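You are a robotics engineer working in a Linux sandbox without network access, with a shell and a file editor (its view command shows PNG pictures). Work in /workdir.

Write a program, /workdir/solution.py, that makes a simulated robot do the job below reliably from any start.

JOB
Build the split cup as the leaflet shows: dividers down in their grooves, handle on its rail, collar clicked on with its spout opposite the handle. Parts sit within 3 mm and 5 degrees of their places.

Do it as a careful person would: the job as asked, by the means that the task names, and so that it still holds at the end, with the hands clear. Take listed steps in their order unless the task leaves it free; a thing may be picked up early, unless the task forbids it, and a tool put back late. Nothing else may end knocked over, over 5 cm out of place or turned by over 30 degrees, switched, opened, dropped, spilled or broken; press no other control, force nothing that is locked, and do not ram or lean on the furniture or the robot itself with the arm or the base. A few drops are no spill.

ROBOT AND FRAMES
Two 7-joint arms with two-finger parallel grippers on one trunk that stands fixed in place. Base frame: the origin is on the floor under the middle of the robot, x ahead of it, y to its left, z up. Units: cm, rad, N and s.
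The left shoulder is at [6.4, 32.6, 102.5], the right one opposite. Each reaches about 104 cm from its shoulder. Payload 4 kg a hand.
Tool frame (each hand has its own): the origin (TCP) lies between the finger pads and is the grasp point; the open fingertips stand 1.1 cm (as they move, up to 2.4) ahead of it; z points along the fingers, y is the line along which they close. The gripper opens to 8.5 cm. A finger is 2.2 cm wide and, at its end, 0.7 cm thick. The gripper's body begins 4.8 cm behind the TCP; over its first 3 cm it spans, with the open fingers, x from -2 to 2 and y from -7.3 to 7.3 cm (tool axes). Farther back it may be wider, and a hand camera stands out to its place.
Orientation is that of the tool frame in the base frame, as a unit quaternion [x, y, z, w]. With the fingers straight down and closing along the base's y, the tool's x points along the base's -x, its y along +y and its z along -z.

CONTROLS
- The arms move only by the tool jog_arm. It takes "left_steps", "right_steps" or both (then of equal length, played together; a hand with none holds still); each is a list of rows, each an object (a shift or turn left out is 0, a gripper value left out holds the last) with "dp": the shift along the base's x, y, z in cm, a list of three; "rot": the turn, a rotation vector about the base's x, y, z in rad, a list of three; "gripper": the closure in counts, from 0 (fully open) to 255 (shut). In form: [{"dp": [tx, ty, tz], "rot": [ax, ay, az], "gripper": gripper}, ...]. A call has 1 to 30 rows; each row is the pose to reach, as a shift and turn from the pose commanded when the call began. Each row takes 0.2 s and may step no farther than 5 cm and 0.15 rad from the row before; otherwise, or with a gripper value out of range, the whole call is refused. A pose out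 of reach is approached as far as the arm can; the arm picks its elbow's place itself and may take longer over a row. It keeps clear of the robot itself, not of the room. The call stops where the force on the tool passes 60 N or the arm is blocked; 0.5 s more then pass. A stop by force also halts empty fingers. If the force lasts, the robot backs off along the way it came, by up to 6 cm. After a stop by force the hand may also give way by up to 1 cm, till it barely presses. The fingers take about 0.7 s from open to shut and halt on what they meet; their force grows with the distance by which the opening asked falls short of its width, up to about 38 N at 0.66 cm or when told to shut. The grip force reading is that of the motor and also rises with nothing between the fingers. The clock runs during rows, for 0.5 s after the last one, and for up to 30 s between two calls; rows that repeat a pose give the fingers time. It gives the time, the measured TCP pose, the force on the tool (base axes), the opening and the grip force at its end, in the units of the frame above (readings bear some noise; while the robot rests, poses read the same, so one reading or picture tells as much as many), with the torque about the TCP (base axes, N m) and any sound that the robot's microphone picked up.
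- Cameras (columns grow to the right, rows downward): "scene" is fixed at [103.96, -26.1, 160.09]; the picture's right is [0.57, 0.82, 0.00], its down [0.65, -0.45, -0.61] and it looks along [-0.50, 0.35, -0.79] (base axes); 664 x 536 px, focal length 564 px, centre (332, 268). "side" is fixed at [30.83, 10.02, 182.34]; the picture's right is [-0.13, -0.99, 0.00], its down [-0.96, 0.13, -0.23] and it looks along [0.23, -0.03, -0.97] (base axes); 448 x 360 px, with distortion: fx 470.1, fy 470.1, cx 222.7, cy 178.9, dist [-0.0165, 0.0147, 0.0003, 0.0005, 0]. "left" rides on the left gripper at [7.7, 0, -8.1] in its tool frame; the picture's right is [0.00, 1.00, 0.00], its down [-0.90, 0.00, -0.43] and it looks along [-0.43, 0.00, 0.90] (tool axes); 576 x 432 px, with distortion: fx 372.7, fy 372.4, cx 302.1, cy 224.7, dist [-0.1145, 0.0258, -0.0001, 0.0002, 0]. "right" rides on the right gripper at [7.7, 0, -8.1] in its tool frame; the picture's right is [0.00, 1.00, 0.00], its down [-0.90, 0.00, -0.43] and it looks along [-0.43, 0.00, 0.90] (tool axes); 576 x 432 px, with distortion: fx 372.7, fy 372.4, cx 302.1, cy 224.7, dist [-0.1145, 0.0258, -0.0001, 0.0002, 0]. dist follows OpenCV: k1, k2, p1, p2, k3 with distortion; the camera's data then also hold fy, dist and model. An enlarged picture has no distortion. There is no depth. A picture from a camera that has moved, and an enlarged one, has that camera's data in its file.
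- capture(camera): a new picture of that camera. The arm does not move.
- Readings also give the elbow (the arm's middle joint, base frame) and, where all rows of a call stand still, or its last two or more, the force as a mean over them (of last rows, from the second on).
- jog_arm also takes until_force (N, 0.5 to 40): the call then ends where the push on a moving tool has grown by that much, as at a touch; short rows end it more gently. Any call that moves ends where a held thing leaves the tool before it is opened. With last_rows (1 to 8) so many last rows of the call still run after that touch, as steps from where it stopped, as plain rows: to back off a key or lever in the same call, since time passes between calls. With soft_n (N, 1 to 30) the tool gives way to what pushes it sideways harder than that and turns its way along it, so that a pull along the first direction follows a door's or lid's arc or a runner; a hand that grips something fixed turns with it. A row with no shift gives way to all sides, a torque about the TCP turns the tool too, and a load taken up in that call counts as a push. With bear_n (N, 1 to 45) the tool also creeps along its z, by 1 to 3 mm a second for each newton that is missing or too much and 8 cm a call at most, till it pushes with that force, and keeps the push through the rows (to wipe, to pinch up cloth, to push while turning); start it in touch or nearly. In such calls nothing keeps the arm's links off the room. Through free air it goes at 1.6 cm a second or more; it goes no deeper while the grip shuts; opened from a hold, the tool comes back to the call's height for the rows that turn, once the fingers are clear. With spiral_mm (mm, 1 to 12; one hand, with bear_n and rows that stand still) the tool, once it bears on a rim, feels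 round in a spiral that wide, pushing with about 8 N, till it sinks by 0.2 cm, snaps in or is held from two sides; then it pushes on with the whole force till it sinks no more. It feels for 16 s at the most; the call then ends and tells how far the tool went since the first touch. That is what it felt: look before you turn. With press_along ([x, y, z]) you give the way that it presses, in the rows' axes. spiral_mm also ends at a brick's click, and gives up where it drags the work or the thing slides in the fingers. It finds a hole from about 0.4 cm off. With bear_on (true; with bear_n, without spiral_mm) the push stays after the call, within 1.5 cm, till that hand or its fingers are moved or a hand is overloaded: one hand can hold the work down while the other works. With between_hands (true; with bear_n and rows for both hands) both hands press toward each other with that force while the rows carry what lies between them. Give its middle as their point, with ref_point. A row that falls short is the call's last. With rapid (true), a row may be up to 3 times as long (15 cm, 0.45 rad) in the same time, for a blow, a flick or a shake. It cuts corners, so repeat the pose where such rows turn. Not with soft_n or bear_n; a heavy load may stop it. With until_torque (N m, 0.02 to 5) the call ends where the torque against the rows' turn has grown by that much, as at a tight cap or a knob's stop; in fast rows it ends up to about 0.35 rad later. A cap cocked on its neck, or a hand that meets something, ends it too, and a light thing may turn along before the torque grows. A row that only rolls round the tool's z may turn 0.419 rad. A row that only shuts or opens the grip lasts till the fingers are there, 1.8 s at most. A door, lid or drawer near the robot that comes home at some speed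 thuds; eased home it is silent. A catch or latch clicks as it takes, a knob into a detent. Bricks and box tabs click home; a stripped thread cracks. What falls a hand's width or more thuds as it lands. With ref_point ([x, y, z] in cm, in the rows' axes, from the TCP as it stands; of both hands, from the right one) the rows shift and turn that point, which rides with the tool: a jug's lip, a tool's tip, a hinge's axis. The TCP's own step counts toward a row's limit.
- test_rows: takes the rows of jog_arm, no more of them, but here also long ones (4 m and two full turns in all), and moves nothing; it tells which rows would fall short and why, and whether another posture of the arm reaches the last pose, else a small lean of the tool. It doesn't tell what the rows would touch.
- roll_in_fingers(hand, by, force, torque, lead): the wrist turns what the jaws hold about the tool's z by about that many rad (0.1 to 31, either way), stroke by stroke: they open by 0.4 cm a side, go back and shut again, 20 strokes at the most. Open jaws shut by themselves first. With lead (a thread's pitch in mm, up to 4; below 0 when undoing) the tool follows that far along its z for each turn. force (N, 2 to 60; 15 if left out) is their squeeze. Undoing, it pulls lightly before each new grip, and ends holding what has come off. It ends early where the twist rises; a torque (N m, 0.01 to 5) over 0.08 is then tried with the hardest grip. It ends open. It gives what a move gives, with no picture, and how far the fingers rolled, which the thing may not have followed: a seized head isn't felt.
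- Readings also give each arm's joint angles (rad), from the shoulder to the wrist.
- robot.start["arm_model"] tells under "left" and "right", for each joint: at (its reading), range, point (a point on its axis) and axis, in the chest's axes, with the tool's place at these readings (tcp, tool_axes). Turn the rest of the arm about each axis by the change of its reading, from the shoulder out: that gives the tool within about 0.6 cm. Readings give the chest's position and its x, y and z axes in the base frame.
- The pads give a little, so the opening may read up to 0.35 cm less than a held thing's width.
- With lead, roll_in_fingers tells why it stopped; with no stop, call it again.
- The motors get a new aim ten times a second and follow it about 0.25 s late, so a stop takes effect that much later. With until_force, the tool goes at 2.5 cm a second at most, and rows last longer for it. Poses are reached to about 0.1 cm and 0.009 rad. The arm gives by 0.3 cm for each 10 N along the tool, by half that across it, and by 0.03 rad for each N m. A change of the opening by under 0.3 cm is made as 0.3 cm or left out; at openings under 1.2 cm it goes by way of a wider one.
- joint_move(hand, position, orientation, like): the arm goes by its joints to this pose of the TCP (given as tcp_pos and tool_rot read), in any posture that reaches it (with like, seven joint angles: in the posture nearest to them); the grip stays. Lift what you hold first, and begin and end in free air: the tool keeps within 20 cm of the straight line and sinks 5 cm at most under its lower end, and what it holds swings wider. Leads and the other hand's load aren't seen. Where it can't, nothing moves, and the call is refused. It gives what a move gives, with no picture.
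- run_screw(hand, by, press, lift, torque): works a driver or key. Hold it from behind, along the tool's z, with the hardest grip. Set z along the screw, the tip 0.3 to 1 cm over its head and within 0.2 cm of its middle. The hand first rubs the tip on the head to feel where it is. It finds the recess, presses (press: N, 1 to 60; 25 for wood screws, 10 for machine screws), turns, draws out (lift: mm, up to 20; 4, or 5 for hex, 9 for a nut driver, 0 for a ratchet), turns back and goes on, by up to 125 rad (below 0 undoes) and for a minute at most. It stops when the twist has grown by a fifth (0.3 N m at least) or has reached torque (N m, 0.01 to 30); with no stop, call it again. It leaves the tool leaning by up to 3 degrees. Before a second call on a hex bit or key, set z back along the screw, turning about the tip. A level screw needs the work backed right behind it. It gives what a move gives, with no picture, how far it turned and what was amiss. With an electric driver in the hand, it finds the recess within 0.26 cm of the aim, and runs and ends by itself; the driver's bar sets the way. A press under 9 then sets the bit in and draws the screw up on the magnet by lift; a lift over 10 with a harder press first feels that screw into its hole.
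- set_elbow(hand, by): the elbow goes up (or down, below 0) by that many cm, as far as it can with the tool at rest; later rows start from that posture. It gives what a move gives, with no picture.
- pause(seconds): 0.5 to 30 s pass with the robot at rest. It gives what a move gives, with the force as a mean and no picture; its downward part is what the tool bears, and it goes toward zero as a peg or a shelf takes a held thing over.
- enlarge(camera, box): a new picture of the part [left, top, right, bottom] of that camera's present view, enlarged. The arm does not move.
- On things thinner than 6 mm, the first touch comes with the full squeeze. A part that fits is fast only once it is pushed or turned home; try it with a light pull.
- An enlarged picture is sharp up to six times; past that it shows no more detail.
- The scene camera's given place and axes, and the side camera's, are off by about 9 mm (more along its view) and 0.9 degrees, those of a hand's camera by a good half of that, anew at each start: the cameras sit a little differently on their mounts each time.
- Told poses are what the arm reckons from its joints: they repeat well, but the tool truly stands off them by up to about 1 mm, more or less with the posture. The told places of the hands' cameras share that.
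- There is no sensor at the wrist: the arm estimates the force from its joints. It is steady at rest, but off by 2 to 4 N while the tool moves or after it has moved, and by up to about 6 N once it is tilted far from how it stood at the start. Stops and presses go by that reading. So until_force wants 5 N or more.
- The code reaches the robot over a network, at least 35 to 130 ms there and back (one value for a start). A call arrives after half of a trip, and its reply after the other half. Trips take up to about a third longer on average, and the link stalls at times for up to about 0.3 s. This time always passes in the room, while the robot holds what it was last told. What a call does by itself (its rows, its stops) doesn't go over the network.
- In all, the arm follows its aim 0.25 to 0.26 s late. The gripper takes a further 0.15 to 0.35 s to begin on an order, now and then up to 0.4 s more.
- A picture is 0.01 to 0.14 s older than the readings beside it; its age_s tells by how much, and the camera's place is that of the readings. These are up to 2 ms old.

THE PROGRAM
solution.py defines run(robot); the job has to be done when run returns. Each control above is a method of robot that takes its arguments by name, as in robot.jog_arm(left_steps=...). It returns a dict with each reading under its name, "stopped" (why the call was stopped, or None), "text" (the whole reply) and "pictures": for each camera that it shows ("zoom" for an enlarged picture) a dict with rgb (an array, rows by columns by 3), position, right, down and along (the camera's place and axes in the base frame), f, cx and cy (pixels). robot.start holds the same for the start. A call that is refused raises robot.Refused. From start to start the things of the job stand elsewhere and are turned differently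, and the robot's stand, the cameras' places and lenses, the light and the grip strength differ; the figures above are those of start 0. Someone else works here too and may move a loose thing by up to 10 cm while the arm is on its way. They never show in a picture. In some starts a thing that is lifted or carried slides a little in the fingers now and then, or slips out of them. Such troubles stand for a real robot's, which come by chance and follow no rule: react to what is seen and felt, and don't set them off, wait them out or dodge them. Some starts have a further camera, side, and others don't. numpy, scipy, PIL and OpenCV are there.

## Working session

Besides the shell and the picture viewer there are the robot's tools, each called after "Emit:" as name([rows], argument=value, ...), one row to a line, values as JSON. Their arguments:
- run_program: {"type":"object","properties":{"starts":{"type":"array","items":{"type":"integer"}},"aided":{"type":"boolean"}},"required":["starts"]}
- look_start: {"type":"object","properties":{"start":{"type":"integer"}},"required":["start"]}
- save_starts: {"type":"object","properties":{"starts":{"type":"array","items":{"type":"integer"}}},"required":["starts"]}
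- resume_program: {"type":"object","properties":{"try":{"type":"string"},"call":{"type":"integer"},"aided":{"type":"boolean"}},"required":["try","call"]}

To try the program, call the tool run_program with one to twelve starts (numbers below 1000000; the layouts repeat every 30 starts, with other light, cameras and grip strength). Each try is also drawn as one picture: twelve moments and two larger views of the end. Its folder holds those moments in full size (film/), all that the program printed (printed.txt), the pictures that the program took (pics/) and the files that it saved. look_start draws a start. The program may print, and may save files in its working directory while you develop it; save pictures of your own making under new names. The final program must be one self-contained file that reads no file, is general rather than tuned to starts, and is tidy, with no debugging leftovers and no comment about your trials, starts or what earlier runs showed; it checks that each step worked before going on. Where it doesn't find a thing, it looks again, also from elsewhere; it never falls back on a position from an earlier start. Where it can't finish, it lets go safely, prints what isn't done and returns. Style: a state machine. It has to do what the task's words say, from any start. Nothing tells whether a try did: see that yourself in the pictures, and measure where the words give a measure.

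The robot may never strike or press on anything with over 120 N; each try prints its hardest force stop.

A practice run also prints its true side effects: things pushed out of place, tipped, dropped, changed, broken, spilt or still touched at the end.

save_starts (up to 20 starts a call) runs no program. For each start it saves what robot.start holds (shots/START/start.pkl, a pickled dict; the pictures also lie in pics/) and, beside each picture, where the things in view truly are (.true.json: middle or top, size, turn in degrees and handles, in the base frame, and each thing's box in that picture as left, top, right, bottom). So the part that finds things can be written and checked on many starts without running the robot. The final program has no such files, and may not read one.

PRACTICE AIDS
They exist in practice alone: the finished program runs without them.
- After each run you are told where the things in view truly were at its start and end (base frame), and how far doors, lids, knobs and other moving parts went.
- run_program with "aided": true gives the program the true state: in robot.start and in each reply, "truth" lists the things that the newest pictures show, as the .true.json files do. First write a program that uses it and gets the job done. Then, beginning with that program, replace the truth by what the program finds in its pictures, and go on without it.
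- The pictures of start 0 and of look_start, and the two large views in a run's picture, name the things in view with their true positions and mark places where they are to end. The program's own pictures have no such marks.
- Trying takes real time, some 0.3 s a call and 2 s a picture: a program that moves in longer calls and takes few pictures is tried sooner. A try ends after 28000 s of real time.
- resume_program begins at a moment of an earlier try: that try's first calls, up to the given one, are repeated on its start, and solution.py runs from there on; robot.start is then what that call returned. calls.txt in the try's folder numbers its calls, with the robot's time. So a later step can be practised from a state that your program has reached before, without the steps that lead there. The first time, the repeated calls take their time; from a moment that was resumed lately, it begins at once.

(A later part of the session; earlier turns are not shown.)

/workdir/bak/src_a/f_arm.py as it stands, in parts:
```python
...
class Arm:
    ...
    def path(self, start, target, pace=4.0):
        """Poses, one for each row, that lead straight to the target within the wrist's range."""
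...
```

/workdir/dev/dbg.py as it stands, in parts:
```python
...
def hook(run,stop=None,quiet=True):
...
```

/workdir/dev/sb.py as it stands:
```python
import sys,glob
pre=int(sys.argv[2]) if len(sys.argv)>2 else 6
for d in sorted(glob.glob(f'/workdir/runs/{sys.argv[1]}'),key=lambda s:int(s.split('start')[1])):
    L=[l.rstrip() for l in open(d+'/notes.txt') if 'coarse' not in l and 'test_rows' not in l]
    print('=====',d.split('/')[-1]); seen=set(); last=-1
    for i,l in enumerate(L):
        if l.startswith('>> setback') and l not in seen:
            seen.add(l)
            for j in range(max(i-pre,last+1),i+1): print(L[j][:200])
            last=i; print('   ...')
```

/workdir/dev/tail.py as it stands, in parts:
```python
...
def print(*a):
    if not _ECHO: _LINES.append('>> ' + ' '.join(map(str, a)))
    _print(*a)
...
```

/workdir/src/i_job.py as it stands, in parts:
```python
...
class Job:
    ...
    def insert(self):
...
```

View /workdir/start0/pics/000_scene.png

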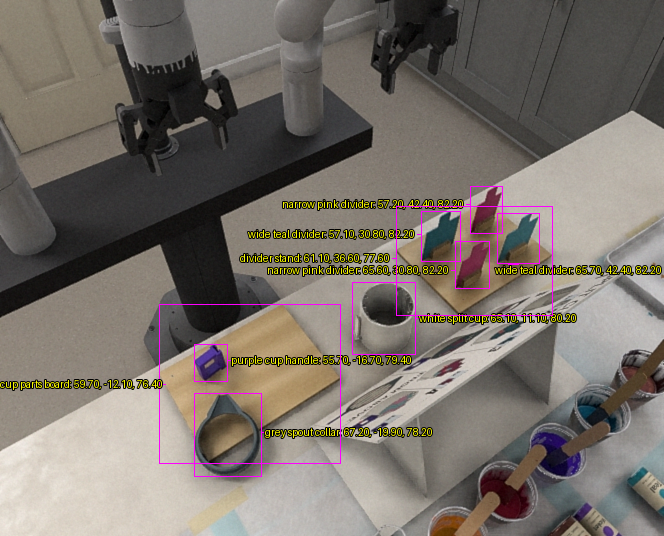

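```bash
cd /workdir && grep -v "coarse\|test_rows" runs/024_start9/notes.txt | cut -c1-190 | head -230
```

```text
[0] STATE unfold None t 0.0
[2] STATE survey None t 5.1
[18] rim 0.38162508606910706 [64.6 -3.  74.5] yaw 0.0 tilt 0.0 <off [ 2.17  0.9  -1.45] 92.0 true tilt 0>
[18] table 74.5 edge 50.45491206922469 foot 72.6549120692247
[18] STATE measure_cup None t 28.3
[21] view 1.0 [63.6  -3.44 76.01] yaw -0.0 tilt 0.0 t [ 0.01 -0.01  0.19] r [0.51 0.17 0.2 ]
[24] view 1.0 [62.99 -3.46 76.3 ] yaw -0.0 tilt 0.0 t [-0.   -0.16 -0.47] r [0.53 0.11 0.24]
[27] view 1.0 [63.   -3.39 76.18] yaw -0.0 tilt 0.0 t [ 0.06 -0.26 -0.38] r [0.52 0.12 0.23]
[30] view 1.0 [63.01 -3.35 76.02] yaw -0.0 tilt 0.0 t [ 0.06 -0.37 -0.27] r [0.53 0.18 0.17]
[33] view 1.0 [63.02 -3.35 76.01] yaw -0.0 tilt 0.0 t [ 0.08 -0.36 -0.27] r [0.54 0.16 0.19]
[36] view 1.0 [63.02 -3.35 76.01] yaw -0.0 tilt 0.0 t [ 0.08 -0.37 -0.26] r [0.54 0.16 0.18]
[39] view 1.0 [63.02 -3.35 75.99] yaw -0.0 tilt 0.0 t [ 0.1  -0.38 -0.24] r [0.55 0.11 0.26]
[39] mount right t [ 0.09 -0.38 -0.23] r [0.54 0.14 0.22] 0.94 [63.02 -3.35 75.99] yaw -92.0 tilt 0.0 <off [ 0.   -0.02  0.04] 0.0 true tilt 0>
[39] table 75.9857480895049 edge 49.65424553331795 foot 73.45424553331794
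[39] STATE choose None t 50.7
[39] STATE plan_cup cup t 50.7
[39] STATE pick cup t 50.7
[39] plan right 0.0 grasp t [ 0.   -4.34  8.6 ] r [   0. -180.   -0.] goal [56.65 -3.   75.99] yaw -115.0 tilt 0.0
[44] before grasp 0.99 t [-0.    0.01  0.02] r [ 0.   -0.   -0.09] <off [ 0.01 -0.02  0.05] -0.1 true tilt 0>
[47] gripped 0.4 39.8 [-0.2  0.8  2.1]
[48] lifted 0.4 [-1.9 -0.3 -2.8]
[48] STATE set_down cup t 75.6
[51] set down True t [-0.03 -0.01  0.03] r [ 0.   -0.    0.19] 0.4
[53] STATE choose cup t 82.5
[53] STATE measure_cup cup t 82.5
[58] view 0.99 [57.63 -2.94 75.7 ] yaw -115.0 tilt 0.0 t [-0.   -0.01 -0.1 ] r [ 0.05 -0.22 -0.27]
[61] view 1.0 [57.02 -3.16 76.03] yaw -115.0 tilt 0.0 t [-0.15 -0.12 -0.76] r [ 0.06 -0.45 -0.14]
[64] view 1.0 [57.03 -3.2  75.97] yaw -115.0 tilt 0.0 t [-0.16 -0.16 -0.73] r [ 0.05 -0.49 -0.15]
[67] view 1.0 [57.01 -3.17 75.92] yaw -115.0 tilt 0.0 t [-0.11 -0.21 -0.69] r [ 0.02 -0.54 -0.09]
[70] view 1.0 [56.98 -3.17 75.97] yaw -115.0 tilt 0.0 t [-0.07 -0.19 -0.73] r [ 0.03 -0.6  -0.04]
[73] view 1.0 [56.98 -3.17 75.97] yaw -115.0 tilt 0.0 t [-0.05 -0.2  -0.73] r [ 0.01 -0.62 -0.03]
[76] view 1.0 [56.98 -3.17 75.99] yaw -115.0 tilt 0.0 t [-0.05 -0.2  -0.75] r [-0.01 -0.61  0.02]
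[76] mount left t [ 0.04 -0.19 -0.74] r [ 0.03 -0.84  0.21] 0.96 [56.98 -3.18 75.97] yaw -114.5 tilt 0.0 <off [-0.06  0.    0.02] -0.5 true tilt 0>
[76] STATE choose cup t 108.6
[76] STATE locate teal divider t 108.6
[83] loose teal divider [(0.88)] [56.86 11.68 76.87] yaw 87.4 tilt 0.1 <off [ 0.05 -0.02 -0.03] -0.6 true tilt 0>
[83] STATE pick teal divider t 129.0
[83] plan left 0.04 grasp t [-0.   0.  11.2] r [  0. 180.   0.] goal [57.8  -3.56 76.37] yaw 65.5 tilt 0.0
[87] before grasp 1.0 t [-0.01  0.07 -0.03] r [0.11 0.02 0.12] <off [-0.   -0.03 -0.07] -0.5 true tilt 0>
[90] gripped 0.24 38.1 [-1.2 -1.8  1. ]
[91] lifted 0.24 [-1.6 -0.5 -0.1]
[91] STATE align teal divider t 140.6
[100] cup 0.95 t [-0.03  0.01 -0.01] r [-0.   -0.   -0.05] <off [-0.04  0.02  0.01] -0.6 true tilt 0>
[100] held 0.99 moved t [ 0.05 -0.07 -0.04] r [-0.3  -0.12 -0.39] to seat t [ 0.01 -0.   11.09] r [-0.05 -0.15 -0.22] <off [ 0.01 -0.03 -0.05] -0.8 true tilt 0>
[104] cup 0.94 t [ 0.    0.01 -0.01] r [ 0.    0.   -0.02] <off [-0.03  0.02  0.  ] -0.6 true tilt 0>
[104] held 0.99 moved t [-0.02 -0.04 -0.05] r [-0.11  0.11 -0.13] to seat t [-0.01 -0.02  8.63] r [-0.06 -0.1  -0.23] <off [ 0.03  0.04 -0.02] -0.8 true tilt 0>
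[105] STATE insert teal divider t 155.2
[106] lower 6.8 False t [ 0.04 -0.01  6.87] r [-0.06 -0.1  -0.33] [-0.4 -1.   0.8] [ 0.15 -0.06  0.03]
[107] lower -0.3 False t [-0.03 -0.09 -0.08] r [-0.19  0.12 -0.33] [-1.4 -0.2  3.5] [-0.01  0.    0.14]
[109] STATE check teal divider t 166.0
[111] cup 0.95 t [ 0.02 -0.01  0.02] r [-0.   -0.    0.19] <off [-0.05  0.01  0.02] -0.4 true tilt 0>
[111] check [(1.0), (0.72), (0.65)] t [-0.08 -0.03 -0.02] r [-0.06  0.22 -0.05] <off [ 0.   -0.01 -0.05] -0.5 true tilt 0>
[111] STATE choose teal divider t 166.0
[111] STATE locate teal divider t 166.0
[121] loose teal divider [(0.84)] [65.86 22.91 76.81] yaw 87.4 tilt 0.1 <off [ 0.06  0.01 -0.09] -0.6 true tilt 0>
[121] STATE pick teal divider t 179.7
[121] plan left 0.3 grasp t [-0.   0.  11.2] r [  0. 180.   0.] goal [56.17 -2.8  76.37] yaw 65.6 tilt 0.0
[125] before grasp 1.0 t [ 0.    0.05 -0.01] r [ 0.01 -0.04  0.09] <off [ 0.    0.01 -0.1 ] -0.5 true tilt 0>
[128] gripped 0.24 38.1 [-1.4 -0.4  1.2]
[129] lifted 0.24 [-0.9 -1.6  0. ]
[129] STATE align teal divider t 190.2
[138] cup 0.91 t [-0.02  0.01 -0.01] r [-0.   -0.   -0.08] <off [-0.03  0.02  0.01] -0.5 true tilt 0>
[138] held 0.99 moved t [ 0.03 -0.02 -0.01] r [-0.15 -0.03 -0.36] to seat t [ 0.06 -0.05 11.18] r [-0.15 -0.03 -0.21] <off [ 0.04  0.06 -0.06] -0.7 true tilt 0>
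[142] cup 0.9 t [ 0.01 -0.    0.01] r [-0.   -0.    0.04] <off [-0.04  0.02  0.02] -0.4 true tilt 0>
[142] held 0.99 moved t [-0.02 -0.04  0.01] r [-0.05  0.03  0.04] to seat t [ 0.01 -0.05  8.68] r [-0.2   0.   -0.21] <off [ 0.02  0.   -0.04] -0.7 true tilt 0>
[143] STATE insert teal divider t 204.6
[144] lower 6.8 False t [-0.05 -0.04  6.84] r [-0.1  -0.06 -0.21] [-1.   0.   0.8] [ 0.07 -0.21  0.15]
[145] lower -0.3 False t [-0.07 -0.05 -0.02] r [-0.23  0.16 -0.11] [-1.3 -0.7  4.4] [ 0.14 -0.07  0.15]
[147] STATE check teal divider t 215.1
[149] cup 0.86 t [-0.01  0.25  0.01] r [ 0.   -0.   -0.84] <off [-0.01  0.02  0.03] -0.3 true tilt 0>
[149] check [(0.98), (0.75), (0.8)] t [-0.14 -0.04 -0.02] r [-0.15  0.3   0.15] <off [-0.01  0.01 -0.04] -0.1 true tilt 0>
[149] STATE choose teal divider t 215.1
[149] STATE locate pink divider t 215.1
[159] loose pink divider [(0.83)] [57.35 23.28 76.78] yaw -92.6 tilt 0.1 <off [ 0.05 -0.01 -0.12] -0.6 true tilt 0>
[159] STATE pick pink divider t 226.8
[159] plan left 1.11 grasp t [ 0.26  0.   11.18] r [  -0. -170.   -0.] goal [59.58 -4.38 76.38] yaw 64.7 tilt 0.0
[164] before grasp 1.0 t [-0.06 -0.02 -0.  ] r [0.08 0.06 0.1 ] <off [ 0.02  0.04 -0.12] -0.5 true tilt 0>
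[167] gripped 0.24 38.1 [-0.3 -1.1  1.1]
[168] lifted 0.24 [-1.7 -2.4 -1. ]
[168] STATE align pink divider t 242.4
[178] cup 0.86 t [ 0.01 -0.   -0.03] r [0.   0.   0.02] <off [-0.02  0.02 -0.  ] -0.3 true tilt 0>
[178] held 1.0 moved t [ 0.06 -0.07  0.1 ] r [-0.2   0.07 -0.47] to seat t [-0.   -0.02 11.25] r [-0.14  0.22 -0.38] <off [-0.01  0.03 -0.  ] -0.7 true tilt 0>
[182] cup 0.83 t [-0.  0. -0.] r [0.   0.   0.05] <off [-0.01  0.02 -0.  ] -0.2 true tilt 0>
[182] held 1.0 moved t [-0.01  0.   -0.04] r [0.01 0.12 0.08] to seat t [-0.12 -0.06  8.66] r [-0.09  0.34  0.06] <off [ 0.08  0.02 -0.09] -0.2 true tilt 0>
[183] STATE insert pink divider t 263.3
[184] lower 6.8 False t [-0.09 -0.01  6.87] r [0.06 0.38 0.05] [ 0.2 -1.1  2.8] [ 0.22 -0.03  0.1 ]
[185] lower -0.3 False t [-0.1  -0.06 -0.06] r [-0.14  0.25  0.23] [-0.6 -0.9  4.6] [0.41 0.06 0.14]
[187] STATE check pink divider t 274.9
[189] cup 0.8 t [ 0.06 -0.43  0.02] r [-0.   -0.    3.24] <off [ 0.   -0.07  0.02] 0.0 true tilt 0>
[189] check [(0.95), (0.77), (0.76)] t [-0.04  0.12 -0.  ] r [0.56 0.04 0.08] <off [-0.05 -0.02 -0.04] 0.1 true tilt 0>
[189] STATE choose pink divider t 274.9
[189] STATE locate pink divider t 274.9
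[197] loose pink divider [(0.85)] [65.33 11.35 76.84] yaw 87.3 tilt 0.1 <off [ 0.03  0.05 -0.06] -0.7 true tilt 0>
[197] STATE pick pink divider t 285.0
[197] plan left 0.42 grasp t [-0.   0.  11.2] r [  0. 180.   0.] goal [54.41 -2.17 76.37] yaw -112.0 tilt 0.0
[201] before grasp 0.99 t [-0.03  0.01  0.01] r [-0.04 -0.   -0.09] <off [ 0.02  0.02 -0.05] -0.7 true tilt 0>
[204] gripped 0.24 38.0 [-0.1 -0.7  1.1]
[205] lifted 0.24 [-0.4 -0.9  0.1]
[205] STATE align pink divider t 296.4
[216] cup 0.82 t [ 0.    0.04 -0.03] r [-0.   -0.   -0.39] <off [ 0.03 -0.08 -0.01] -0.4 true tilt 0>
[216] held 1.0 moved t [-0.03  0.02 -0.07] r [0.1  0.01 0.02] to seat t [ 0.06  0.01 11.06] r [0.08 0.17 0.12] <off [ 0.03 -0.03 -0.11] -0.2 true tilt 0>
[220] cup 0.85 t [-0.02 -0.04 -0.  ] r [-0.   -0.   -0.01] <off [ 0.01 -0.05 -0.02] -0.4 true tilt 0>
[220] held 1.0 moved t [ 0.   -0.02 -0.  ] r [-0.02 -0.13  0.09] to seat t [0.05 0.05 8.64] r [0.06 0.04 0.22] <off [ 0.04  0.   -0.13] -0.2 true tilt 0>
[221] STATE insert pink divider t 317.4
[222] lower 6.8 False t [0.07 0.06 6.88] r [0.06 0.04 0.22] [ 0.1 -0.6  0.7] [0.03 0.06 0.17]
[223] lower -0.3 False t [ 0.03  0.06 -0.03] r [ 0.16 -0.02  0.22] [-1.1 -0.3  5.1] [0.19 0.03 0.12]
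[225] STATE check pink divider t 327.5
[227] cup 0.7 t [0.06 0.47 0.03] r [ 0.   -0.    0.68] <off [-0.07  0.01  0.01] -0.7 true tilt 0>
[227] check [(0.88), (0.73), (0.55)] t [ 0.05  0.16 -0.02] r [0.68 0.11 0.9 ] <off [-0.01  0.01 -0.05] 0.2 true tilt 0>
[227] STATE choose pink divider t 327.5
[227] STATE locate handle t 327.5
[237] loose handle [(0.97)] [ 57.74 -16.98  76.84] yaw -165.6 tilt 0.1 <off [ 0.08  0.02 -0.06] 0.4 true tilt 0>
[237] STATE pick handle t 340.0
[237] plan right 0.0 grasp t [2.3  0.   4.95] r [  0. 180.   0.] goal [55.37 -8.05 77.39] yaw -111.7 tilt 0.0
[241] before grasp 1.0 t [ 0.03 -0.04 -0.  ] r [ 0.05 -0.03  0.09] <off [ 0.05  0.05 -0.06] 0.5 true tilt 0>
[244] gripped 1.6 44.2 [-0.3  0.5  0.7]
[245] lifted 1.6 [-0.9  0.5 -1.4]
[245] STATE align handle t 353.5
[255] cup 0.76 t [ 0.01  0.01 -0.01] r [-0.    0.    0.39] <off [-0.06 -0.    0.  ] -0.3 true tilt 0>
[255] held 1.0 moved t [0.06 0.03 0.  ] r [ 0.22  0.44 -0.79] to seat t [0.02 0.05 8.17] r [ 0.06  0.   -1.25] <off [ 0.04  0.01 -0.05] -0.5 true tilt 0>
[259] cup 0.73 t [-0.02  0.02  0.02] r [-0.    0.   -0.03] <off [-0.03  0.01  0.02] -0.3 true tilt 0>
[259] held 0.99 moved t [-0.02  0.02  0.05] r [ 0.11 -0.06  0.04] to seat t [ 0.28 -0.    5.62] r [-0.14 -0.53  0.06] <off [ 0.06  0.1  -0.07] -0.3 true tilt 1>
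[262] cup 0.73 t [-0.01 -0.05 -0.02] r [-0.    0.   -0.01] <off [-0.07  0.04  0.  ] -0.3 true tilt 0>
[262] held 0.99 moved t [-0.02 -0.04 -0.05] r [-0.18  0.05 -0.03] to seat t [0.04 0.02 5.62] r [-0.32 -0.48  0.04] <off [ 0.04  0.04 -0.08] -0.3 true tilt 1>
[263] STATE insert handle t 372.4
[264] lower 3.8200000000000003 False t [0.03 0.02 3.82] r [-0.32 -0.48  0.04] [-0.8  1.1  1.6] [-0.33 -0.05  0.15]
[265] lower -0.3 False t [-0.1   0.06 -0.04] r [-0.16 -0.03  0.2 ] [-3.2 -1.   4.9] [-0.05 -0.22  0.3 ]
[267] STATE check handle t 381.2
[269] cup 0.62 t [-0.05  0.04  0.02] r [-0.   0.   0.7] <off [-0.01 -0.03  0.02] 0.4 true tilt 0>
[269] check [(0.96), (0.97), (0.97)] t [-0.05  0.01 -0.04] r [ 0.15  1.09 -0.48] <off [ 0.04  0.08 -0.07] -0.1 true tilt 1>
[269] STATE choose handle t 381.2
[269] STATE locate collar t 381.2
[277] loose collar [(0.91)] [ 60.31 -32.42  76.83] yaw -97.5 tilt 0.0 <off [-0.01  0.01 -0.05] 0.5 true tilt 0>
[277] STATE pick collar t 392.3
[277] plan right 0.06 grasp t [-4.26  0.    4.1 ] r [-127.28 -127.28   -0.  ] goal [57.3  -3.3  83.27] yaw 69.4 tilt 0.0
[281] before grasp 0.87 t [-0.   -0.    0.03] r [0.03 0.03 0.12] <off [-0.01  0.02 -0.02] 0.6 true tilt 0>
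[284] gripped 0.48 40.5 [-0.4 -0.1  2.9]
[285] lifted 0.48 [-2.9  0.7 -3.1]
[285] STATE align collar t 406.4
[295] cup 0.77 t [ 0.01 -0.01  0.01] r [-0.    0.   -0.21] <off [-0.02 -0.03  0.03] 0.2 true tilt 0>
[295] held 0.85 moved t [-0.03  0.02 -0.02] r [ 0.13 -0.34  1.38] to seat t [-0.   -0.01  4.19] r [0.06 0.   1.49] <off [ 0.01  0.01 -0.02] -0.4 true tilt 0>
[299] cup 0.74 t [-0.03 -0.01 -0.01] r [ 0.   0.  -0.1] <off [-0.02 -0.    0.01] 0.1 true tilt 0>
[299] held 0.87 moved t [0.03 0.01 0.03] r [0.09 0.04 0.12] to seat t [ 0.   -0.07  1.73] r [-0.11  0.23  0.18] <off [-0.01  0.02  0.01] 0.2 true tilt 0>
[300] STATE insert collar t 426.1
[301] lower -0.1 False t [ 0.06 -0.11  0.16] r [-0.07  0.01  0.18] [-0.2  0.5  5.5] [-0.15 -0.09 -0.03]
[303] STATE check collar t 431.9
[305] cup 0.65 t [-0.02  0.07  0.15] r [-0.    0.   -0.16] <off [-0.05 -0.01  0.16] -0.1 true tilt 0>
[305] check [(0.91), (0.39), (0.36)] t [ 0.01 -0.02 -0.  ] r [-0.01 -0.1   0.37] <off [0.02 0.03 0.03] 0.3 true tilt 0>
[305] STATE choose collar t 431.9
[305] STATE press collar t 431.9
[316] cup 0.69 t [0.01 0.02 0.01] r [-0.   -0.   -0.04] <off [-0.04 -0.03  0.17] -0.2 true tilt 0>
[319]    press 87.55 8.0 [-0.8 -1.9 -0.3]
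[320]    press 87.38 8.0 [-0.5 -1.8 -0.4]
[321]    press 87.34 8.04 [-0.9 -2.4  0.7]
[322]    press 87.31 8.04 [-1.1 -2.4  2.9]
[323]    press 87.31 8.04 [-1.1 -2.4  3.9]
[324]    press 87.29 8.08 [-1.5 -2.1  6.3]
[325]    press 87.38 7.8 [-2.7 -1.5 10.1]
[326]    press 87.37 7.8 [-3.  -1.2 12.2]
[327]    press 87.36 7.85 [-3.3 -0.9 13.7]
[328]    press 87.33 7.85 [-3.6 -0.6 15.1]
[329]    press 87.3 7.88 [-4.3 -0.1 17.6]
[330]    press 87.28 7.92 [-3.9 -0.7 19.3]
[331]    press 87.27 7.96 [-3.  -0.2 20.5]
[332]    ! jog_arm ['heard: snap']
[332]    press 87.2 7.92 [-4.1 -0.1 22.1]
[332] pressed left True t [0.02 0.02 0.08] r [0.32 0.36 0.03] [-4.1 -0.1 22.1]
[333]    ! jog_arm ['stopped in row 3 (left hand): the held thing left the tool; the commanded pose is now the measured one']
[334] STATE check collar t 466.5
[336] cup 0.74 t [ 0.03  0.1  -0.14] r [-0.   -0.    0.29] <off [-0.06  0.01  0.03] 0.1 true tilt 0>
[336] check [(0.89), (0.46), (0.36)] t [ 0. -0.  0.] r [-0.02  0.02  0.2 ] <off [-0.01 -0.05  0.01] 0.3 true tilt 0>
[336] STATE choose collar t 466.5
[336] STATE finish collar t 466.5
>> the split cup is built
>> cpu 40
```

```bash
cd /workdir && python3 dev/sb.py '024_start*' 3 | cut -c1-170 | head -220
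```

```text
===== 024_start1
[132] before grasp 0.79 t [ 0.02  0.03 -0.04] r [-0.01 -0.08  0.07] <off [ 0.08  0.14 -0.12] -0.2 true tilt 0>
[135] gripped 0.23 24.8 [ 0.1 -1.  -0.5]
[136]    ! jog_arm ['stopped in row 5 (left hand): the held thing left the tool; the commanded pose is now the measured one']
>> setback in pick: the teal divider has slipped out of the fingers
   ...
[172] STATE choose teal divider t 229.9
[172] STATE locate teal divider t 229.9
[178] loose teal divider [(0.54), (0.45), (0.26), (0.24), (0.15), (0.05), (0.15), (0.05), (0.04), (0.07)] [65.55 37.96 76.97] yaw 91.3 tilt 1.7 <off [0.1  0.11 0.07] -1.7
>> setback in locate: the teal divider is not where it was
   ...
[286] STATE check pink divider t 375.9
[288] cup 0.87 t [ 0.   -0.47  0.04] r [-0.    0.   -0.68] <off [ 0.01 -0.06  0.07] -0.2 true tilt 0>
[288] check [(0.81), (0.56), (0.56)] t [ 0.23 -0.36 -0.07] r [-2.23 -1.25  0.46] <off [-0.07  0.05 -0.05] 0.2 true tilt 0>
>> setback in check: the pink divider is not in its place
   ...
[341] STATE align pink divider t 453.3
[351] cup 0.87 t [ 0.02 -0.   -0.04] r [ 0.   -0.   -0.08] <off [-0.01 -0.08  0.03] -0.2 true tilt 0>
[351] held 0.75 moved t [ 0.11  0.03 -0.41] r [-0.1  -0.38 -0.25] to seat t [ 0.15 -0.02 10.73] r [-0.1  -0.38 -0.18] <off [ 0.04 -0.02  0.1 ] -0.3 true tilt 0>
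>> setback in align: the pink divider met something above its seat
   ...
[380] mount right t [0.4  0.47 0.89] r [ 0.66 -0.47  0.2 ] 0.81 [55.82  1.95 76.04] yaw -114.0 tilt 0.0 <off [-0.01 -0.07  0.09] -0.0 true tilt 0>
[380] STATE choose pink divider t 490.3
[380] STATE align pink divider t 490.3
>> setback in align: no clear way for the left arm to [58.  1. 99.]
   ...
===== 024_start2
[156] STATE choose teal divider t 252.5
[156] STATE locate pink divider t 252.5
[165] loose pink divider [(0.43), (0.26), (0.23), (0.25), (0.21), (0.13), (0.05), (0.09), (0.12), (0.1)] [61.06 47.04 76.84] yaw -83.4 tilt 2.8 <off [-0.3  -0.06 -0.06] 3
>> setback in locate: the pink divider is not where it was
   ...
===== 024_start3
[309] cup 0.71 t [-0.01  0.   -0.02] r [-0.   0.  -0.1] <off [ 0.08 -0.01  0.08] -0.4 true tilt 0>
[309] held 0.89 moved t [-0.08 -0.04 -0.16] r [-0.15  0.49 -0.07] to seat t [-0.07 -0.01  4.2 ] r [ 0.01  0.28 -0.05] <off [ 0.   -0.02  0.04] -0.5 true tilt 0>
[313] cup 0.39 t [-0.13  0.1   0.2 ] r [-0.    0.    0.07] <off [0.22 0.08 0.28] -0.3 true tilt 0>
>> setback in align: the cup has been moved
   ...
[336] mount left t [ 0.07  0.07 -1.17] r [-0.37  0.    0.27] 0.7 [61.67 -1.05 75.98] yaw -110.3 tilt 0.0 <off [0.07 0.01 0.03] -0.3 true tilt 0>
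[336] STATE choose collar t 487.4
[336] STATE align collar t 487.4
>> setback in align: no clear way for the right arm to [60. -5. 92.]
   ...
===== 024_start4
[349]    press 86.46 8.12 [-1.1  1.1 14.2]
[350]    press 86.49 8.0 [-2.2  1.5 19.1]
[350] pressed left False t [-0.01 -0.04  0.82] r [-1.04  0.13  0.54] [-2.2  1.5 19.1]
>> setback in press: the collar did not click
   ...
[379] rim 0.7260538935661316 [56.57 10.   75.95] yaw -110.0 tilt 0.0 <off [ 0.37 -0.14  0.  ] 1.0 true tilt 0>
[379] table 75.95338415771204 edge 49.02261989487738 foot 72.82261989487738
[379] STATE measure_cup collar t 523.7
>> setback in measure_cup: the left camera has no view of [56.  9. 82.]
   ...
===== 024_start6
[46] STATE pick cup t 84.9
[46] plan left 0.0 grasp t [0.   4.34 8.6 ] r [  0. 180.   0.] goal [56.55 14.   76.03] yaw -115.0 tilt 0.0
[50] before grasp 0.25 t [-0.02 -0.04 -0.05] r [ 0.    0.   -0.56] <off [ 5.56 -1.05  0.03] -1.0 true tilt 0>
>> setback in pick: the cup has been moved
   ...
[207] STATE locate pink divider t 309.9
[207] untangle right [ 0.73  0.74 -0.72  1.59  1.38  1.15  1.21]
[208]    ! jog_arm ['right hand out of reach, approached as far as the arm can: row 5 (row 5: the arm would meet the other arm; short by 1.6 cm and 0.0 rad)']
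>> setback in locate: no clear way for the right arm to [ 36. -46. 108.]
   ...
[382] lifted 0.44 [ 1.8 -1.2 -1.4]
[382] STATE align collar t 551.4
[384]    ! jog_arm ['stopped in row 4 (right hand): the held thing left the tool; the commanded pose is now the measured one']
>> setback in align: the collar has slipped out of the fingers
   ...
[493] STATE choose collar t 694.4
[493] STATE finish collar t 694.4
[496]    ! jog_arm ['stops so far: 1, the hardest at 60 N', 'stopped in row 6 (right hand): the force on the tool passed its limit at 60 N (the readings are from after th
>> setback in finish: the left arm did not get to [ 36.  46. 108.]
   ...
[526] table 75.99459139015187 edge 49.130157035108525 foot 73.33015703510853
[526] STATE measure_cup collar t 731.9
[528]    ! jog_arm ['stops so far: 1, the hardest at 60 N']
>> setback in measure_cup: the left camera has no view of [57. 13. 82.]
   ...
===== 024_start7
[208] lifted 0.36 [-1.8 -1.1  0. ]
[208] STATE align pink divider t 316.1
[210]    ! jog_arm ['stopped in row 1 (left hand): the held thing left the tool; the commanded pose is now the measured one']
>> setback in align: the pink divider has slipped out of the fingers
   ...
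===== 024_start8
[41] STATE pick cup t 71.8
[41] plan left 0.0 grasp t [0.   4.34 8.6 ] r [180.  -0.   0.] goal [61.87  9.   76.03] yaw -115.0 tilt 0.0
[45] before grasp 0.07 t [-0.14 -0.05  0.05] r [ 0.   -0.   -0.09] <off [7.33 6.29 0.12] 1.6 true tilt 0>
>> setback in pick: the cup has been moved
   ...
[381] STATE finish collar t 541.7
[382]    ! set_elbow ['left hand out of reach, approached as far as the arm can: row 1']
[384]    ! jog_arm ['stops so far: 1, the hardest at 91 N', 'stopped in row 6 (left hand): the force on the tool passed its limit at 91 N (the readings are from after the
>> setback in finish: the left arm did not get to [ 36.  46. 108.]
   ...
[411] table 76.02343121701277 edge 54.46906295617447 foot 78.26906295617447
[411] STATE measure_cup collar t 572.4
[413]    ! jog_arm ['stops so far: 1, the hardest at 91 N']
>> setback in measure_cup: the left camera has no view of [62.  7. 82.]
   ...
===== 024_start9
===== 024_start10
[53] STATE choose cup t 78.8
[53] STATE measure_cup cup t 78.8
[59] view 0.27 [47.98 -2.92 77.46] yaw -115.0 tilt 0.0 t [0.01 0.02 0.36] r [ 1.42 -1.16 -1.45]
>> setback in measure_cup: the cup is not where it was
   ...
===== 024_start11
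[343]    ! jog_arm ['stopped in row 1 (left hand): the held thing left the tool; the commanded pose is now the measured one']
[343]    press 85.85 8.03 [-2.3 -0.2 -0.5]
[343] pressed left False t [-0.02 -0.    1.42] r [ 0.05  0.31 -0.09] [-2.3 -0.2 -0.5]
>> setback in press: the collar did not click
   ...
[375] rim 0.7368314266204834 [60.74  6.5  75.92] yaw -110.0 tilt 0.0 <off [ 0.15  0.16 -0.03] -2.0 true tilt 0>
[375] table 75.91865521070028 edge 54.20250615918547 foot 76.80250615918547
[375] STATE measure_cup collar t 507.3
>> setback in measure_cup: the left camera has no view of [60.  5. 82.]
   ...
===== 024_start12
[39] STATE pick cup t 63.9
[39] plan right 0.03 grasp t [0.   4.34 8.6 ] r [  0. 180.   0.] goal [61.08  0.   76.02] yaw -115.0 tilt 0.0
[43] before grasp 0.15 t [-0.03  0.03  0.01] r [ 0.   -0.    0.04] <off [ 0.08 -6.16  0.08] -0.7 true tilt 0>
>> setback in pick: the cup has been moved
   ...
[219] STATE check pink divider t 321.3
[221] cup 0.77 t [ 0.01 -0.46 -0.  ] r [ 0.   -0.    2.38] <off [-0.03  0.01  0.  ] -0.0 true tilt 0>
[221] check [(0.6), (0.69), (0.61)] t [0.01 0.37 0.7 ] r [2.71 0.48 0.06] <off [-0.1   0.    0.64] 0.1 true tilt 0>
>> setback in check: the pink divider is not in its place
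   ...
[272] STATE align pink divider t 383.7
[281] cup 0.85 t [ 0.03  0.03 -0.04] r [ 0.    0.   -0.09] <off [0.   0.04 0.02] 0.3 true tilt 0>
[281] held 1.0 moved t [ 0.08 -0.07  0.05] r [-0.56 -0.01 -0.37] to seat t [ 0.07 -0.03 11.16] r [-0.39  0.06 -0.24] <off [ 0.05  0.02 -0.07] 0.1 true tilt 0>
>> setback in align: the pink divider met something above its seat
   ...
[306] mount right t [ 0.42 -0.18 -0.52] r [ 0.25 -0.12  0.06] 0.78 [61.11  0.1  76.  ] yaw -110.9 tilt 0.0 <off [0.01 0.06 0.05] 0.1 true tilt 0>
[306] STATE choose pink divider t 414.7
[306] STATE align pink divider t 414.7
>> setback in align: no clear way for the left arm to [64. -0. 99.]
   ...
===== 024_start14
```

```bash
cd /workdir && cat dev/replay.py dev/show.py && cat > /tmp/grab.py <<'EOF'
import sys; sys.path.insert(0,'/workdir/dev')
import dbg, numpy as np, math, time
run=sys.argv[1]
G,fits=dbg.hook(f'runs/{run}')
fit=G['fit']
S=G['SEATED_SPREAD']
ch=[f for f in fits if f['a'][0] is S][::3]
for f in ch:
    part=[p for p in G['job'].bench.parts if p.model is f['shape']][0]
    out=[]
    for spread in (G['UNTURNED'],(3,0.005,3,1e-4,1e-4,1e-4)):
        r=[]
        for h in (0,0.5,1.0,1.5):
            fr,ag=fit(part.model,f['views'],G['shift'](z=h)@f['guess'],spread,(0.3,0.15,0.1))
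            m=(np.linalg.inv(f['guess'])@fr)[:3,3]
            r.append(f"{ag:.2f}({m[0]:+.2f},{m[1]:+.2f},{m[2]:+.2f})")
        out.append(' '.join(r))
    print(run[4:],f['n'],part.name[:6],out[0],'|',out[1][:22])
EOF
(python3 /tmp/grab.py 024_start12; python3 /tmp/grab.py 024_start3;python3 /tmp/grab.py 024_start2) > /tmp/a.txt 2>&1 & (python3 /tmp/grab.py 024_start1; python3 /tmp/grab.py 024_start7; python3 /tmp/grab.py 024_start14) > /tmp/b.txt 2>&1; wait; cat /tmp/a.txt /tmp/b.txt
```

```text
"""Replays a recorded try against the present sources (as long as the calls stay the same)."""
import pickle,glob,sys,numpy as np
from PIL import Image
class Refused(Exception): pass
class End(BaseException): pass
class Replay:
    replay=True; Refused=Refused
    def __init__(s,run,stop=None):
        run=sorted(glob.glob(f'/workdir/runs/{run}*'),key=len)[0]
        s.start,s.log=pickle.load(open(run+'/rec.pkl','rb')); s.i=0; s.stop=stop
        n=sum(len(r['pictures']) for _,_,r in s.log if isinstance(r,dict))
        s.files=sorted(glob.glob(run+'/pics/*.png'),key=lambda f:int(f.split('/')[-1].split('_')[0]))[-n:] if n else []; k=0
        for _,_,r in s.log:
            if isinstance(r,dict):
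                for p in r['pictures'].values(): p['file']=s.files[k]; k+=1
    def picture(s,n):
        p=list(s.log[n-1][2]['pictures'].values())[0]; return {**p,'rgb':np.array(Image.open(p['file']).convert('RGB'))}
    def readings(s,n):
        return next((r for _,_,r in s.log[:n][::-1] if isinstance(r,dict) and 't' in r),s.start)
    def __getattr__(s,name):
        def f(**kw):
            if s.i>=len(s.log) or s.i==s.stop: raise End('end')
            n,k,r=s.log[s.i]; s.i+=1
            if n!=name: raise End(f'diverged at call {s.i}: {name} for {n}')
            if isinstance(r,str): raise Refused(r)
            return {**r,'pictures':{c:s.picture(s.i) for c in r['pictures']}}
        return f
def load(*extra):
    G={}
    for f in sorted(glob.glob('/workdir/src/[a-z]_*.py'))+list(extra)+['/workdir/dev/tail.py']: exec(compile(open(f).read(),f,'exec'),G)
    return G
if __name__=='__main__':
    G=load(*sys.argv[3:])
    try: G['run'](Replay(sys.argv[1],int(sys.argv[2]) if len(sys.argv)>2 else None))
    except End as e: print(e)
import sys,pickle
from PIL import Image, ImageDraw
def show(ims,out='/tmp/m.png',cols=3,scale=1.0,labels=None):
    ims=[Image.fromarray(i) for i in ims]
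    w=int(max(i.width for i in ims)*scale); h=int(max(i.height for i in ims)*scale)
    W=Image.new('RGB',(cols*w,(len(ims)+cols-1)//cols*h))
    for k,i in enumerate(ims):
        i=i.resize((int(i.width*scale),int(i.height*scale)),Image.LANCZOS)
        ImageDraw.Draw(i).text((3,3),str(labels[k] if labels else k),fill=(255,255,0))
        W.paste(i,((k%cols)*w,(k//cols)*h))
    W.save(out)
if __name__=='__main__':
    L=pickle.load(open(sys.argv[1],'rb'))
    I=[int(x) for x in sys.argv[4].split(',')]
    show([L[i]['rgb'] for i in I],cols=int(sys.argv[2]),scale=float(sys.argv[3]),labels=[f"{i} {L[i]['tag']}" for i in I])
Traceback (most recent call last):
  File "/tmp/grab.py", line 4, in <module>
    G,fits=dbg.hook(f'runs/{run}')
           ~~~~~~~~^^^^^^^^^^^^^^^
  File "/workdir/dev/dbg.py", line 12, in hook
    G['fit']=fit; R=Replay(run,stop); J=G['Job']; i0=J.__init__
                    ~~~~~~^^^^^^^^^^
  File "/workdir/dev/replay.py", line 9, in __init__
    run=sorted(glob.glob(f'/workdir/runs/{run}*'),key=len)[0]
        ~~~~~~~~~~~~~~~~~~~~~~~~~~~~~~~~~~~~~~~~~~~~~~~~~~^^^
IndexError: list index out of range
Traceback (most recent call last):
  File "/tmp/grab.py", line 4, in <module>
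    G,fits=dbg.hook(f'runs/{run}')
           ~~~~~~~~^^^^^^^^^^^^^^^
  File "/workdir/dev/dbg.py", line 12, in hook
    G['fit']=fit; R=Replay(run,stop); J=G['Job']; i0=J.__init__
                    ~~~~~~^^^^^^^^^^
  File "/workdir/dev/replay.py", line 9, in __init__
    run=sorted(glob.glob(f'/workdir/runs/{run}*'),key=len)[0]
        ~~~~~~~~~~~~~~~~~~~~~~~~~~~~~~~~~~~~~~~~~~~~~~~~~~^^^
IndexError: list index out of range
Traceback (most recent call last):
  File "/tmp/grab.py", line 4, in <module>
    G,fits=dbg.hook(f'runs/{run}')
           ~~~~~~~~^^^^^^^^^^^^^^^
  File "/workdir/dev/dbg.py", line 12, in hook
    G['fit']=fit; R=Replay(run,stop); J=G['Job']; i0=J.__init__
                    ~~~~~~^^^^^^^^^^
  File "/workdir/dev/replay.py", line 9, in __init__
    run=sorted(glob.glob(f'/workdir/runs/{run}*'),key=len)[0]
        ~~~~~~~~~~~~~~~~~~~~~~~~~~~~~~~~~~~~~~~~~~~~~~~~~~^^^
IndexError: list index out of range
Traceback (most recent call last):
  File "/tmp/grab.py", line 4, in <module>
    G,fits=dbg.hook(f'runs/{run}')
           ~~~~~~~~^^^^^^^^^^^^^^^
  File "/workdir/dev/dbg.py", line 12, in hook
    G['fit']=fit; R=Replay(run,stop); J=G['Job']; i0=J.__init__
                    ~~~~~~^^^^^^^^^^
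  File "/workdir/dev/replay.py", line 9, in __init__
    run=sorted(glob.glob(f'/workdir/runs/{run}*'),key=len)[0]
        ~~~~~~~~~~~~~~~~~~~~~~~~~~~~~~~~~~~~~~~~~~~~~~~~~~^^^
IndexError: list index out of range
Traceback (most recent call last):
  File "/tmp/grab.py", line 4, in <module>
    G,fits=dbg.hook(f'runs/{run}')
           ~~~~~~~~^^^^^^^^^^^^^^^
  File "/workdir/dev/dbg.py", line 12, in hook
    G['fit']=fit; R=Replay(run,stop); J=G['Job']; i0=J.__init__
                    ~~~~~~^^^^^^^^^^
  File "/workdir/dev/replay.py", line 9, in __init__
    run=sorted(glob.glob(f'/workdir/runs/{run}*'),key=len)[0]
        ~~~~~~~~~~~~~~~~~~~~~~~~~~~~~~~~~~~~~~~~~~~~~~~~~~^^^
IndexError: list index out of range
Traceback (most recent call last):
  File "/tmp/grab.py", line 4, in <module>
    G,fits=dbg.hook(f'runs/{run}')
           ~~~~~~~~^^^^^^^^^^^^^^^
  File "/workdir/dev/dbg.py", line 12, in hook
    G['fit']=fit; R=Replay(run,stop); J=G['Job']; i0=J.__init__
                    ~~~~~~^^^^^^^^^^
  File "/workdir/dev/replay.py", line 9, in __init__
    run=sorted(glob.glob(f'/workdir/runs/{run}*'),key=len)[0]
        ~~~~~~~~~~~~~~~~~~~~~~~~~~~~~~~~~~~~~~~~~~~~~~~~~~^^^
IndexError: list index out of range
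```

```bash
cd /workdir && sed -i "s#f'runs/{run}'#run#" /tmp/grab.py && export OMP_NUM_THREADS=1 OPENBLAS_NUM_THREADS=1
(python3 /tmp/grab.py 024_start12; python3 /tmp/grab.py 024_start3;python3 /tmp/grab.py 024_start2) > /tmp/a.txt 2>&1 & (python3 /tmp/grab.py 024_start1; python3 /tmp/grab.py 024_start7; python3 /tmp/grab.py 024_start14) > /tmp/b.txt 2>&1; wait; cat /tmp/a.txt /tmp/b.txt
```

```text
start12 144 teal d 0.82(+0.04,-0.04,-0.02) 0.82(+0.04,-0.04,-0.02) 0.82(+0.04,-0.04,-0.02) 0.82(+0.04,-0.04,-0.02) | 0.82(+0.03,-0.01,+0.01
start12 183 teal d 0.83(-0.01,+0.03,-0.02) 0.83(-0.01,+0.03,-0.02) 0.83(-0.01,+0.03,-0.02) 0.35(-0.03,+0.05,+1.44) | 0.69(+0.00,+0.01,-0.04
start12 221 pink d 0.60(+0.06,+0.04,-0.01) 0.33(+0.04,+0.13,-1.19) 0.43(+0.07,+0.05,-0.07) 0.60(+0.06,+0.04,-0.01) | 0.71(+0.07,+0.01,-0.04
start3 117 teal d 0.99(+0.00,-0.02,-0.02) 0.61(-0.00,-0.02,+0.52) 0.61(+0.01,-0.02,+0.49) 0.60(-0.00,-0.02,+0.60) | 0.97(+0.01,-0.01,-0.00
start3 161 teal d 0.68(+0.06,+0.04,-0.01) 0.46(+0.07,+0.03,+0.75) 0.53(+0.07,+0.03,+0.96) 0.52(+0.03,+0.09,-2.01) | 0.69(+0.07,+0.01,+0.01
start3 204 pink d 0.62(+0.03,+0.06,-0.01) 0.62(+0.03,+0.06,-0.01) 0.38(+0.02,+0.10,-0.96) 0.37(+0.02,+0.13,-1.58) | 0.47(+0.04,+0.00,-0.05
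start3 243 pink d 0.74(-0.08,-0.01,-0.01) 0.62(-0.11,+0.06,-2.68) 0.43(-0.07,-0.01,+1.17) 0.74(-0.08,-0.01,-0.01) | 0.74(-0.08,-0.00,-0.01
start3 282 handle 0.78(+0.00,-0.03,-0.02) 0.57(+0.00,-0.03,+0.48) 0.78(+0.00,-0.03,-0.02) 0.80(-0.00,-0.03,-0.02) | 0.78(+0.01,-0.01,-0.05
start2 117 teal d 0.98(-0.04,+0.03,-0.01) 0.62(-0.04,+0.03,+1.15) 0.66(-0.03,+0.03,+1.16) 0.64(-0.04,+0.03,+1.17) | 0.95(-0.02,+0.01,+0.00
start2 156 teal d 0.94(-0.11,-0.00,-0.03) 0.94(-0.11,-0.00,-0.03) 0.97(-0.11,-0.00,-0.03) 0.69(-0.12,-0.03,+1.67) | 0.94(-0.11,-0.00,-0.03
start2 321 pink d 0.81(-0.00,+0.03,-0.01) 0.70(+2.43,-0.23,-7.23) 0.73(+1.70,-0.20,-5.96) 0.34(-0.05,+0.07,+1.50) | 0.59(+0.02,+0.01,+0.01
start2 359 pink d 0.74(-0.04,+0.04,-0.00) 0.55(-0.04,+0.03,+0.73) 0.55(-0.04,+0.03,+0.73) 0.33(-0.03,+0.03,+1.48) | 0.74(-0.03,+0.01,+0.01
start2 398 handle 0.87(+0.02,+0.06,-0.05) 0.86(+0.02,+0.06,-0.05) 0.44(+0.01,+0.10,+0.59) 0.86(+0.02,+0.06,-0.05) | 0.66(+0.05,+0.01,-0.01
start2 439 collar 0.61(+0.01,-0.00,-0.00) 0.36(-0.03,+0.04,+0.45) 0.31(-0.04,+0.06,+1.11) 0.31(-0.00,+0.03,+1.50) | 0.61(+0.01,-0.00,-0.00
start2 465 collar 0.93(+0.00,+0.00,-0.00) 0.32(-0.07,+0.01,+0.39) 0.20(+0.05,-0.03,+1.07) 0.28(+0.01,-0.01,+1.48) | 0.93(+0.00,+0.00,-0.00
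start1 119 teal d 0.74(-0.05,-0.04,-0.00) 0.73(-0.05,-0.04,-0.00) 0.74(-0.05,-0.04,-0.00) 0.74(-0.05,-0.04,-0.00) | 0.76(-0.06,-0.01,-0.02
start1 247 teal d 0.72(+0.03,-0.02,+0.00) 0.53(+0.02,-0.01,+1.83) 0.77(+0.02,-0.01,+0.95) 0.59(+0.03,-0.01,+1.68) | 0.83(+0.02,-0.00,-0.01
start1 288 pink d 0.65(+0.07,-0.06,+0.00) 0.65(+0.07,-0.06,+0.00) 0.25(+0.06,-0.04,+1.14) 0.18(+0.05,-0.03,+1.33) | 0.43(+0.04,-0.01,-0.04
start7 114 teal d 1.00(-0.07,-0.05,-0.03) 0.74(-0.07,-0.05,-0.28) 0.74(-0.07,-0.05,-0.26) 1.00(-0.07,-0.05,-0.03) | 0.99(-0.09,-0.01,+0.01
start7 153 teal d 0.68(-0.01,+0.01,-0.02) 0.68(-0.01,+0.01,-0.02) 0.27(-0.02,-0.04,+1.16) 0.36(-0.02,-0.04,+1.40) | 0.68(-0.01,+0.00,-0.01
start7 192 pink d 0.61(+0.02,+0.04,-0.02) 0.42(+0.00,+0.12,-1.79) 0.44(+0.00,+0.12,-1.75) 0.42(+0.00,+0.12,-1.78) | 0.71(+0.02,+0.01,-0.04
start7 282 pink d 0.90(-0.09,+0.01,-0.02) 0.70(-0.09,+0.01,+1.02) 0.70(-0.09,+0.01,+1.03) 0.70(-0.09,+0.01,+1.02) | 0.89(-0.09,+0.00,-0.02
start7 323 handle 0.79(+0.02,+0.00,-0.05) 0.79(+0.02,+0.00,-0.05) 0.79(+0.02,+0.00,-0.05) 0.79(+0.02,+0.00,-0.05) | 0.79(+0.02,+0.00,-0.05
start7 362 collar 0.90(-0.00,-0.00,+0.00) 0.42(-0.06,-0.07,+0.32) 0.27(-0.00,-0.00,+0.96) 0.29(+0.02,+0.01,+1.52) | 0.90(-0.00,-0.00,+0.00
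start7 386 collar 0.92(+0.00,-0.00,-0.00) 0.33(-0.05,-0.01,+0.35) 0.19(+0.02,+0.03,+1.05) 0.27(+0.01,-0.02,+1.48) | 0.92(+0.00,-0.00,-0.00
start14 116 teal d 0.99(+0.04,+0.02,-0.01) 0.67(+0.05,+0.03,+1.04) 0.69(+0.04,+0.03,+0.85) 0.60(+0.05,+0.03,+1.54) | 1.00(+0.05,+0.01,-0.00
start14 154 teal d 0.71(+0.01,+0.05,-0.02) 0.61(+0.99,+0.15,-3.57) 0.37(+0.01,+0.04,+1.17) 0.38(+0.02,+0.04,+1.42) | 0.68(+0.03,+0.01,+0.02
start14 192 pink d 0.71(-0.01,+0.01,-0.00) 0.50(-0.02,+0.03,+0.55) 0.40(-0.04,+0.04,+0.92) 0.71(-0.01,+0.01,-0.00) | 0.71(-0.00,+0.00,-0.00
start14 230 pink d 0.68(+0.05,+0.04,-0.01) 0.68(+1.21,+0.20,-4.54) 0.42(+0.05,+0.04,+1.16) 0.42(+0.05,+0.04,+1.16) | 0.71(+0.06,+0.01,+0.02
start14 274 handle 0.84(+0.01,-0.01,-0.05) 0.84(+0.01,-0.01,-0.05) 0.84(+0.01,-0.01,-0.05) 0.84(+0.01,-0.01,-0.05) | 0.84(+0.01,-0.00,-0.06
start14 315 collar 0.89(+0.00,-0.00,+0.00) 0.43(-0.09,+0.03,+0.40) 0.34(+0.03,+0.03,+1.00) 0.34(+0.03,-0.02,+1.47) | 0.90(+0.00,-0.00,+0.00
start14 348 collar 0.90(+0.00,+0.00,-0.00) 0.39(-0.06,-0.00,+0.36) 0.31(+0.06,-0.04,+1.02) 0.35(+0.03,-0.02,+1.47) | 0.90(+0.00,+0.00,-0.00
```

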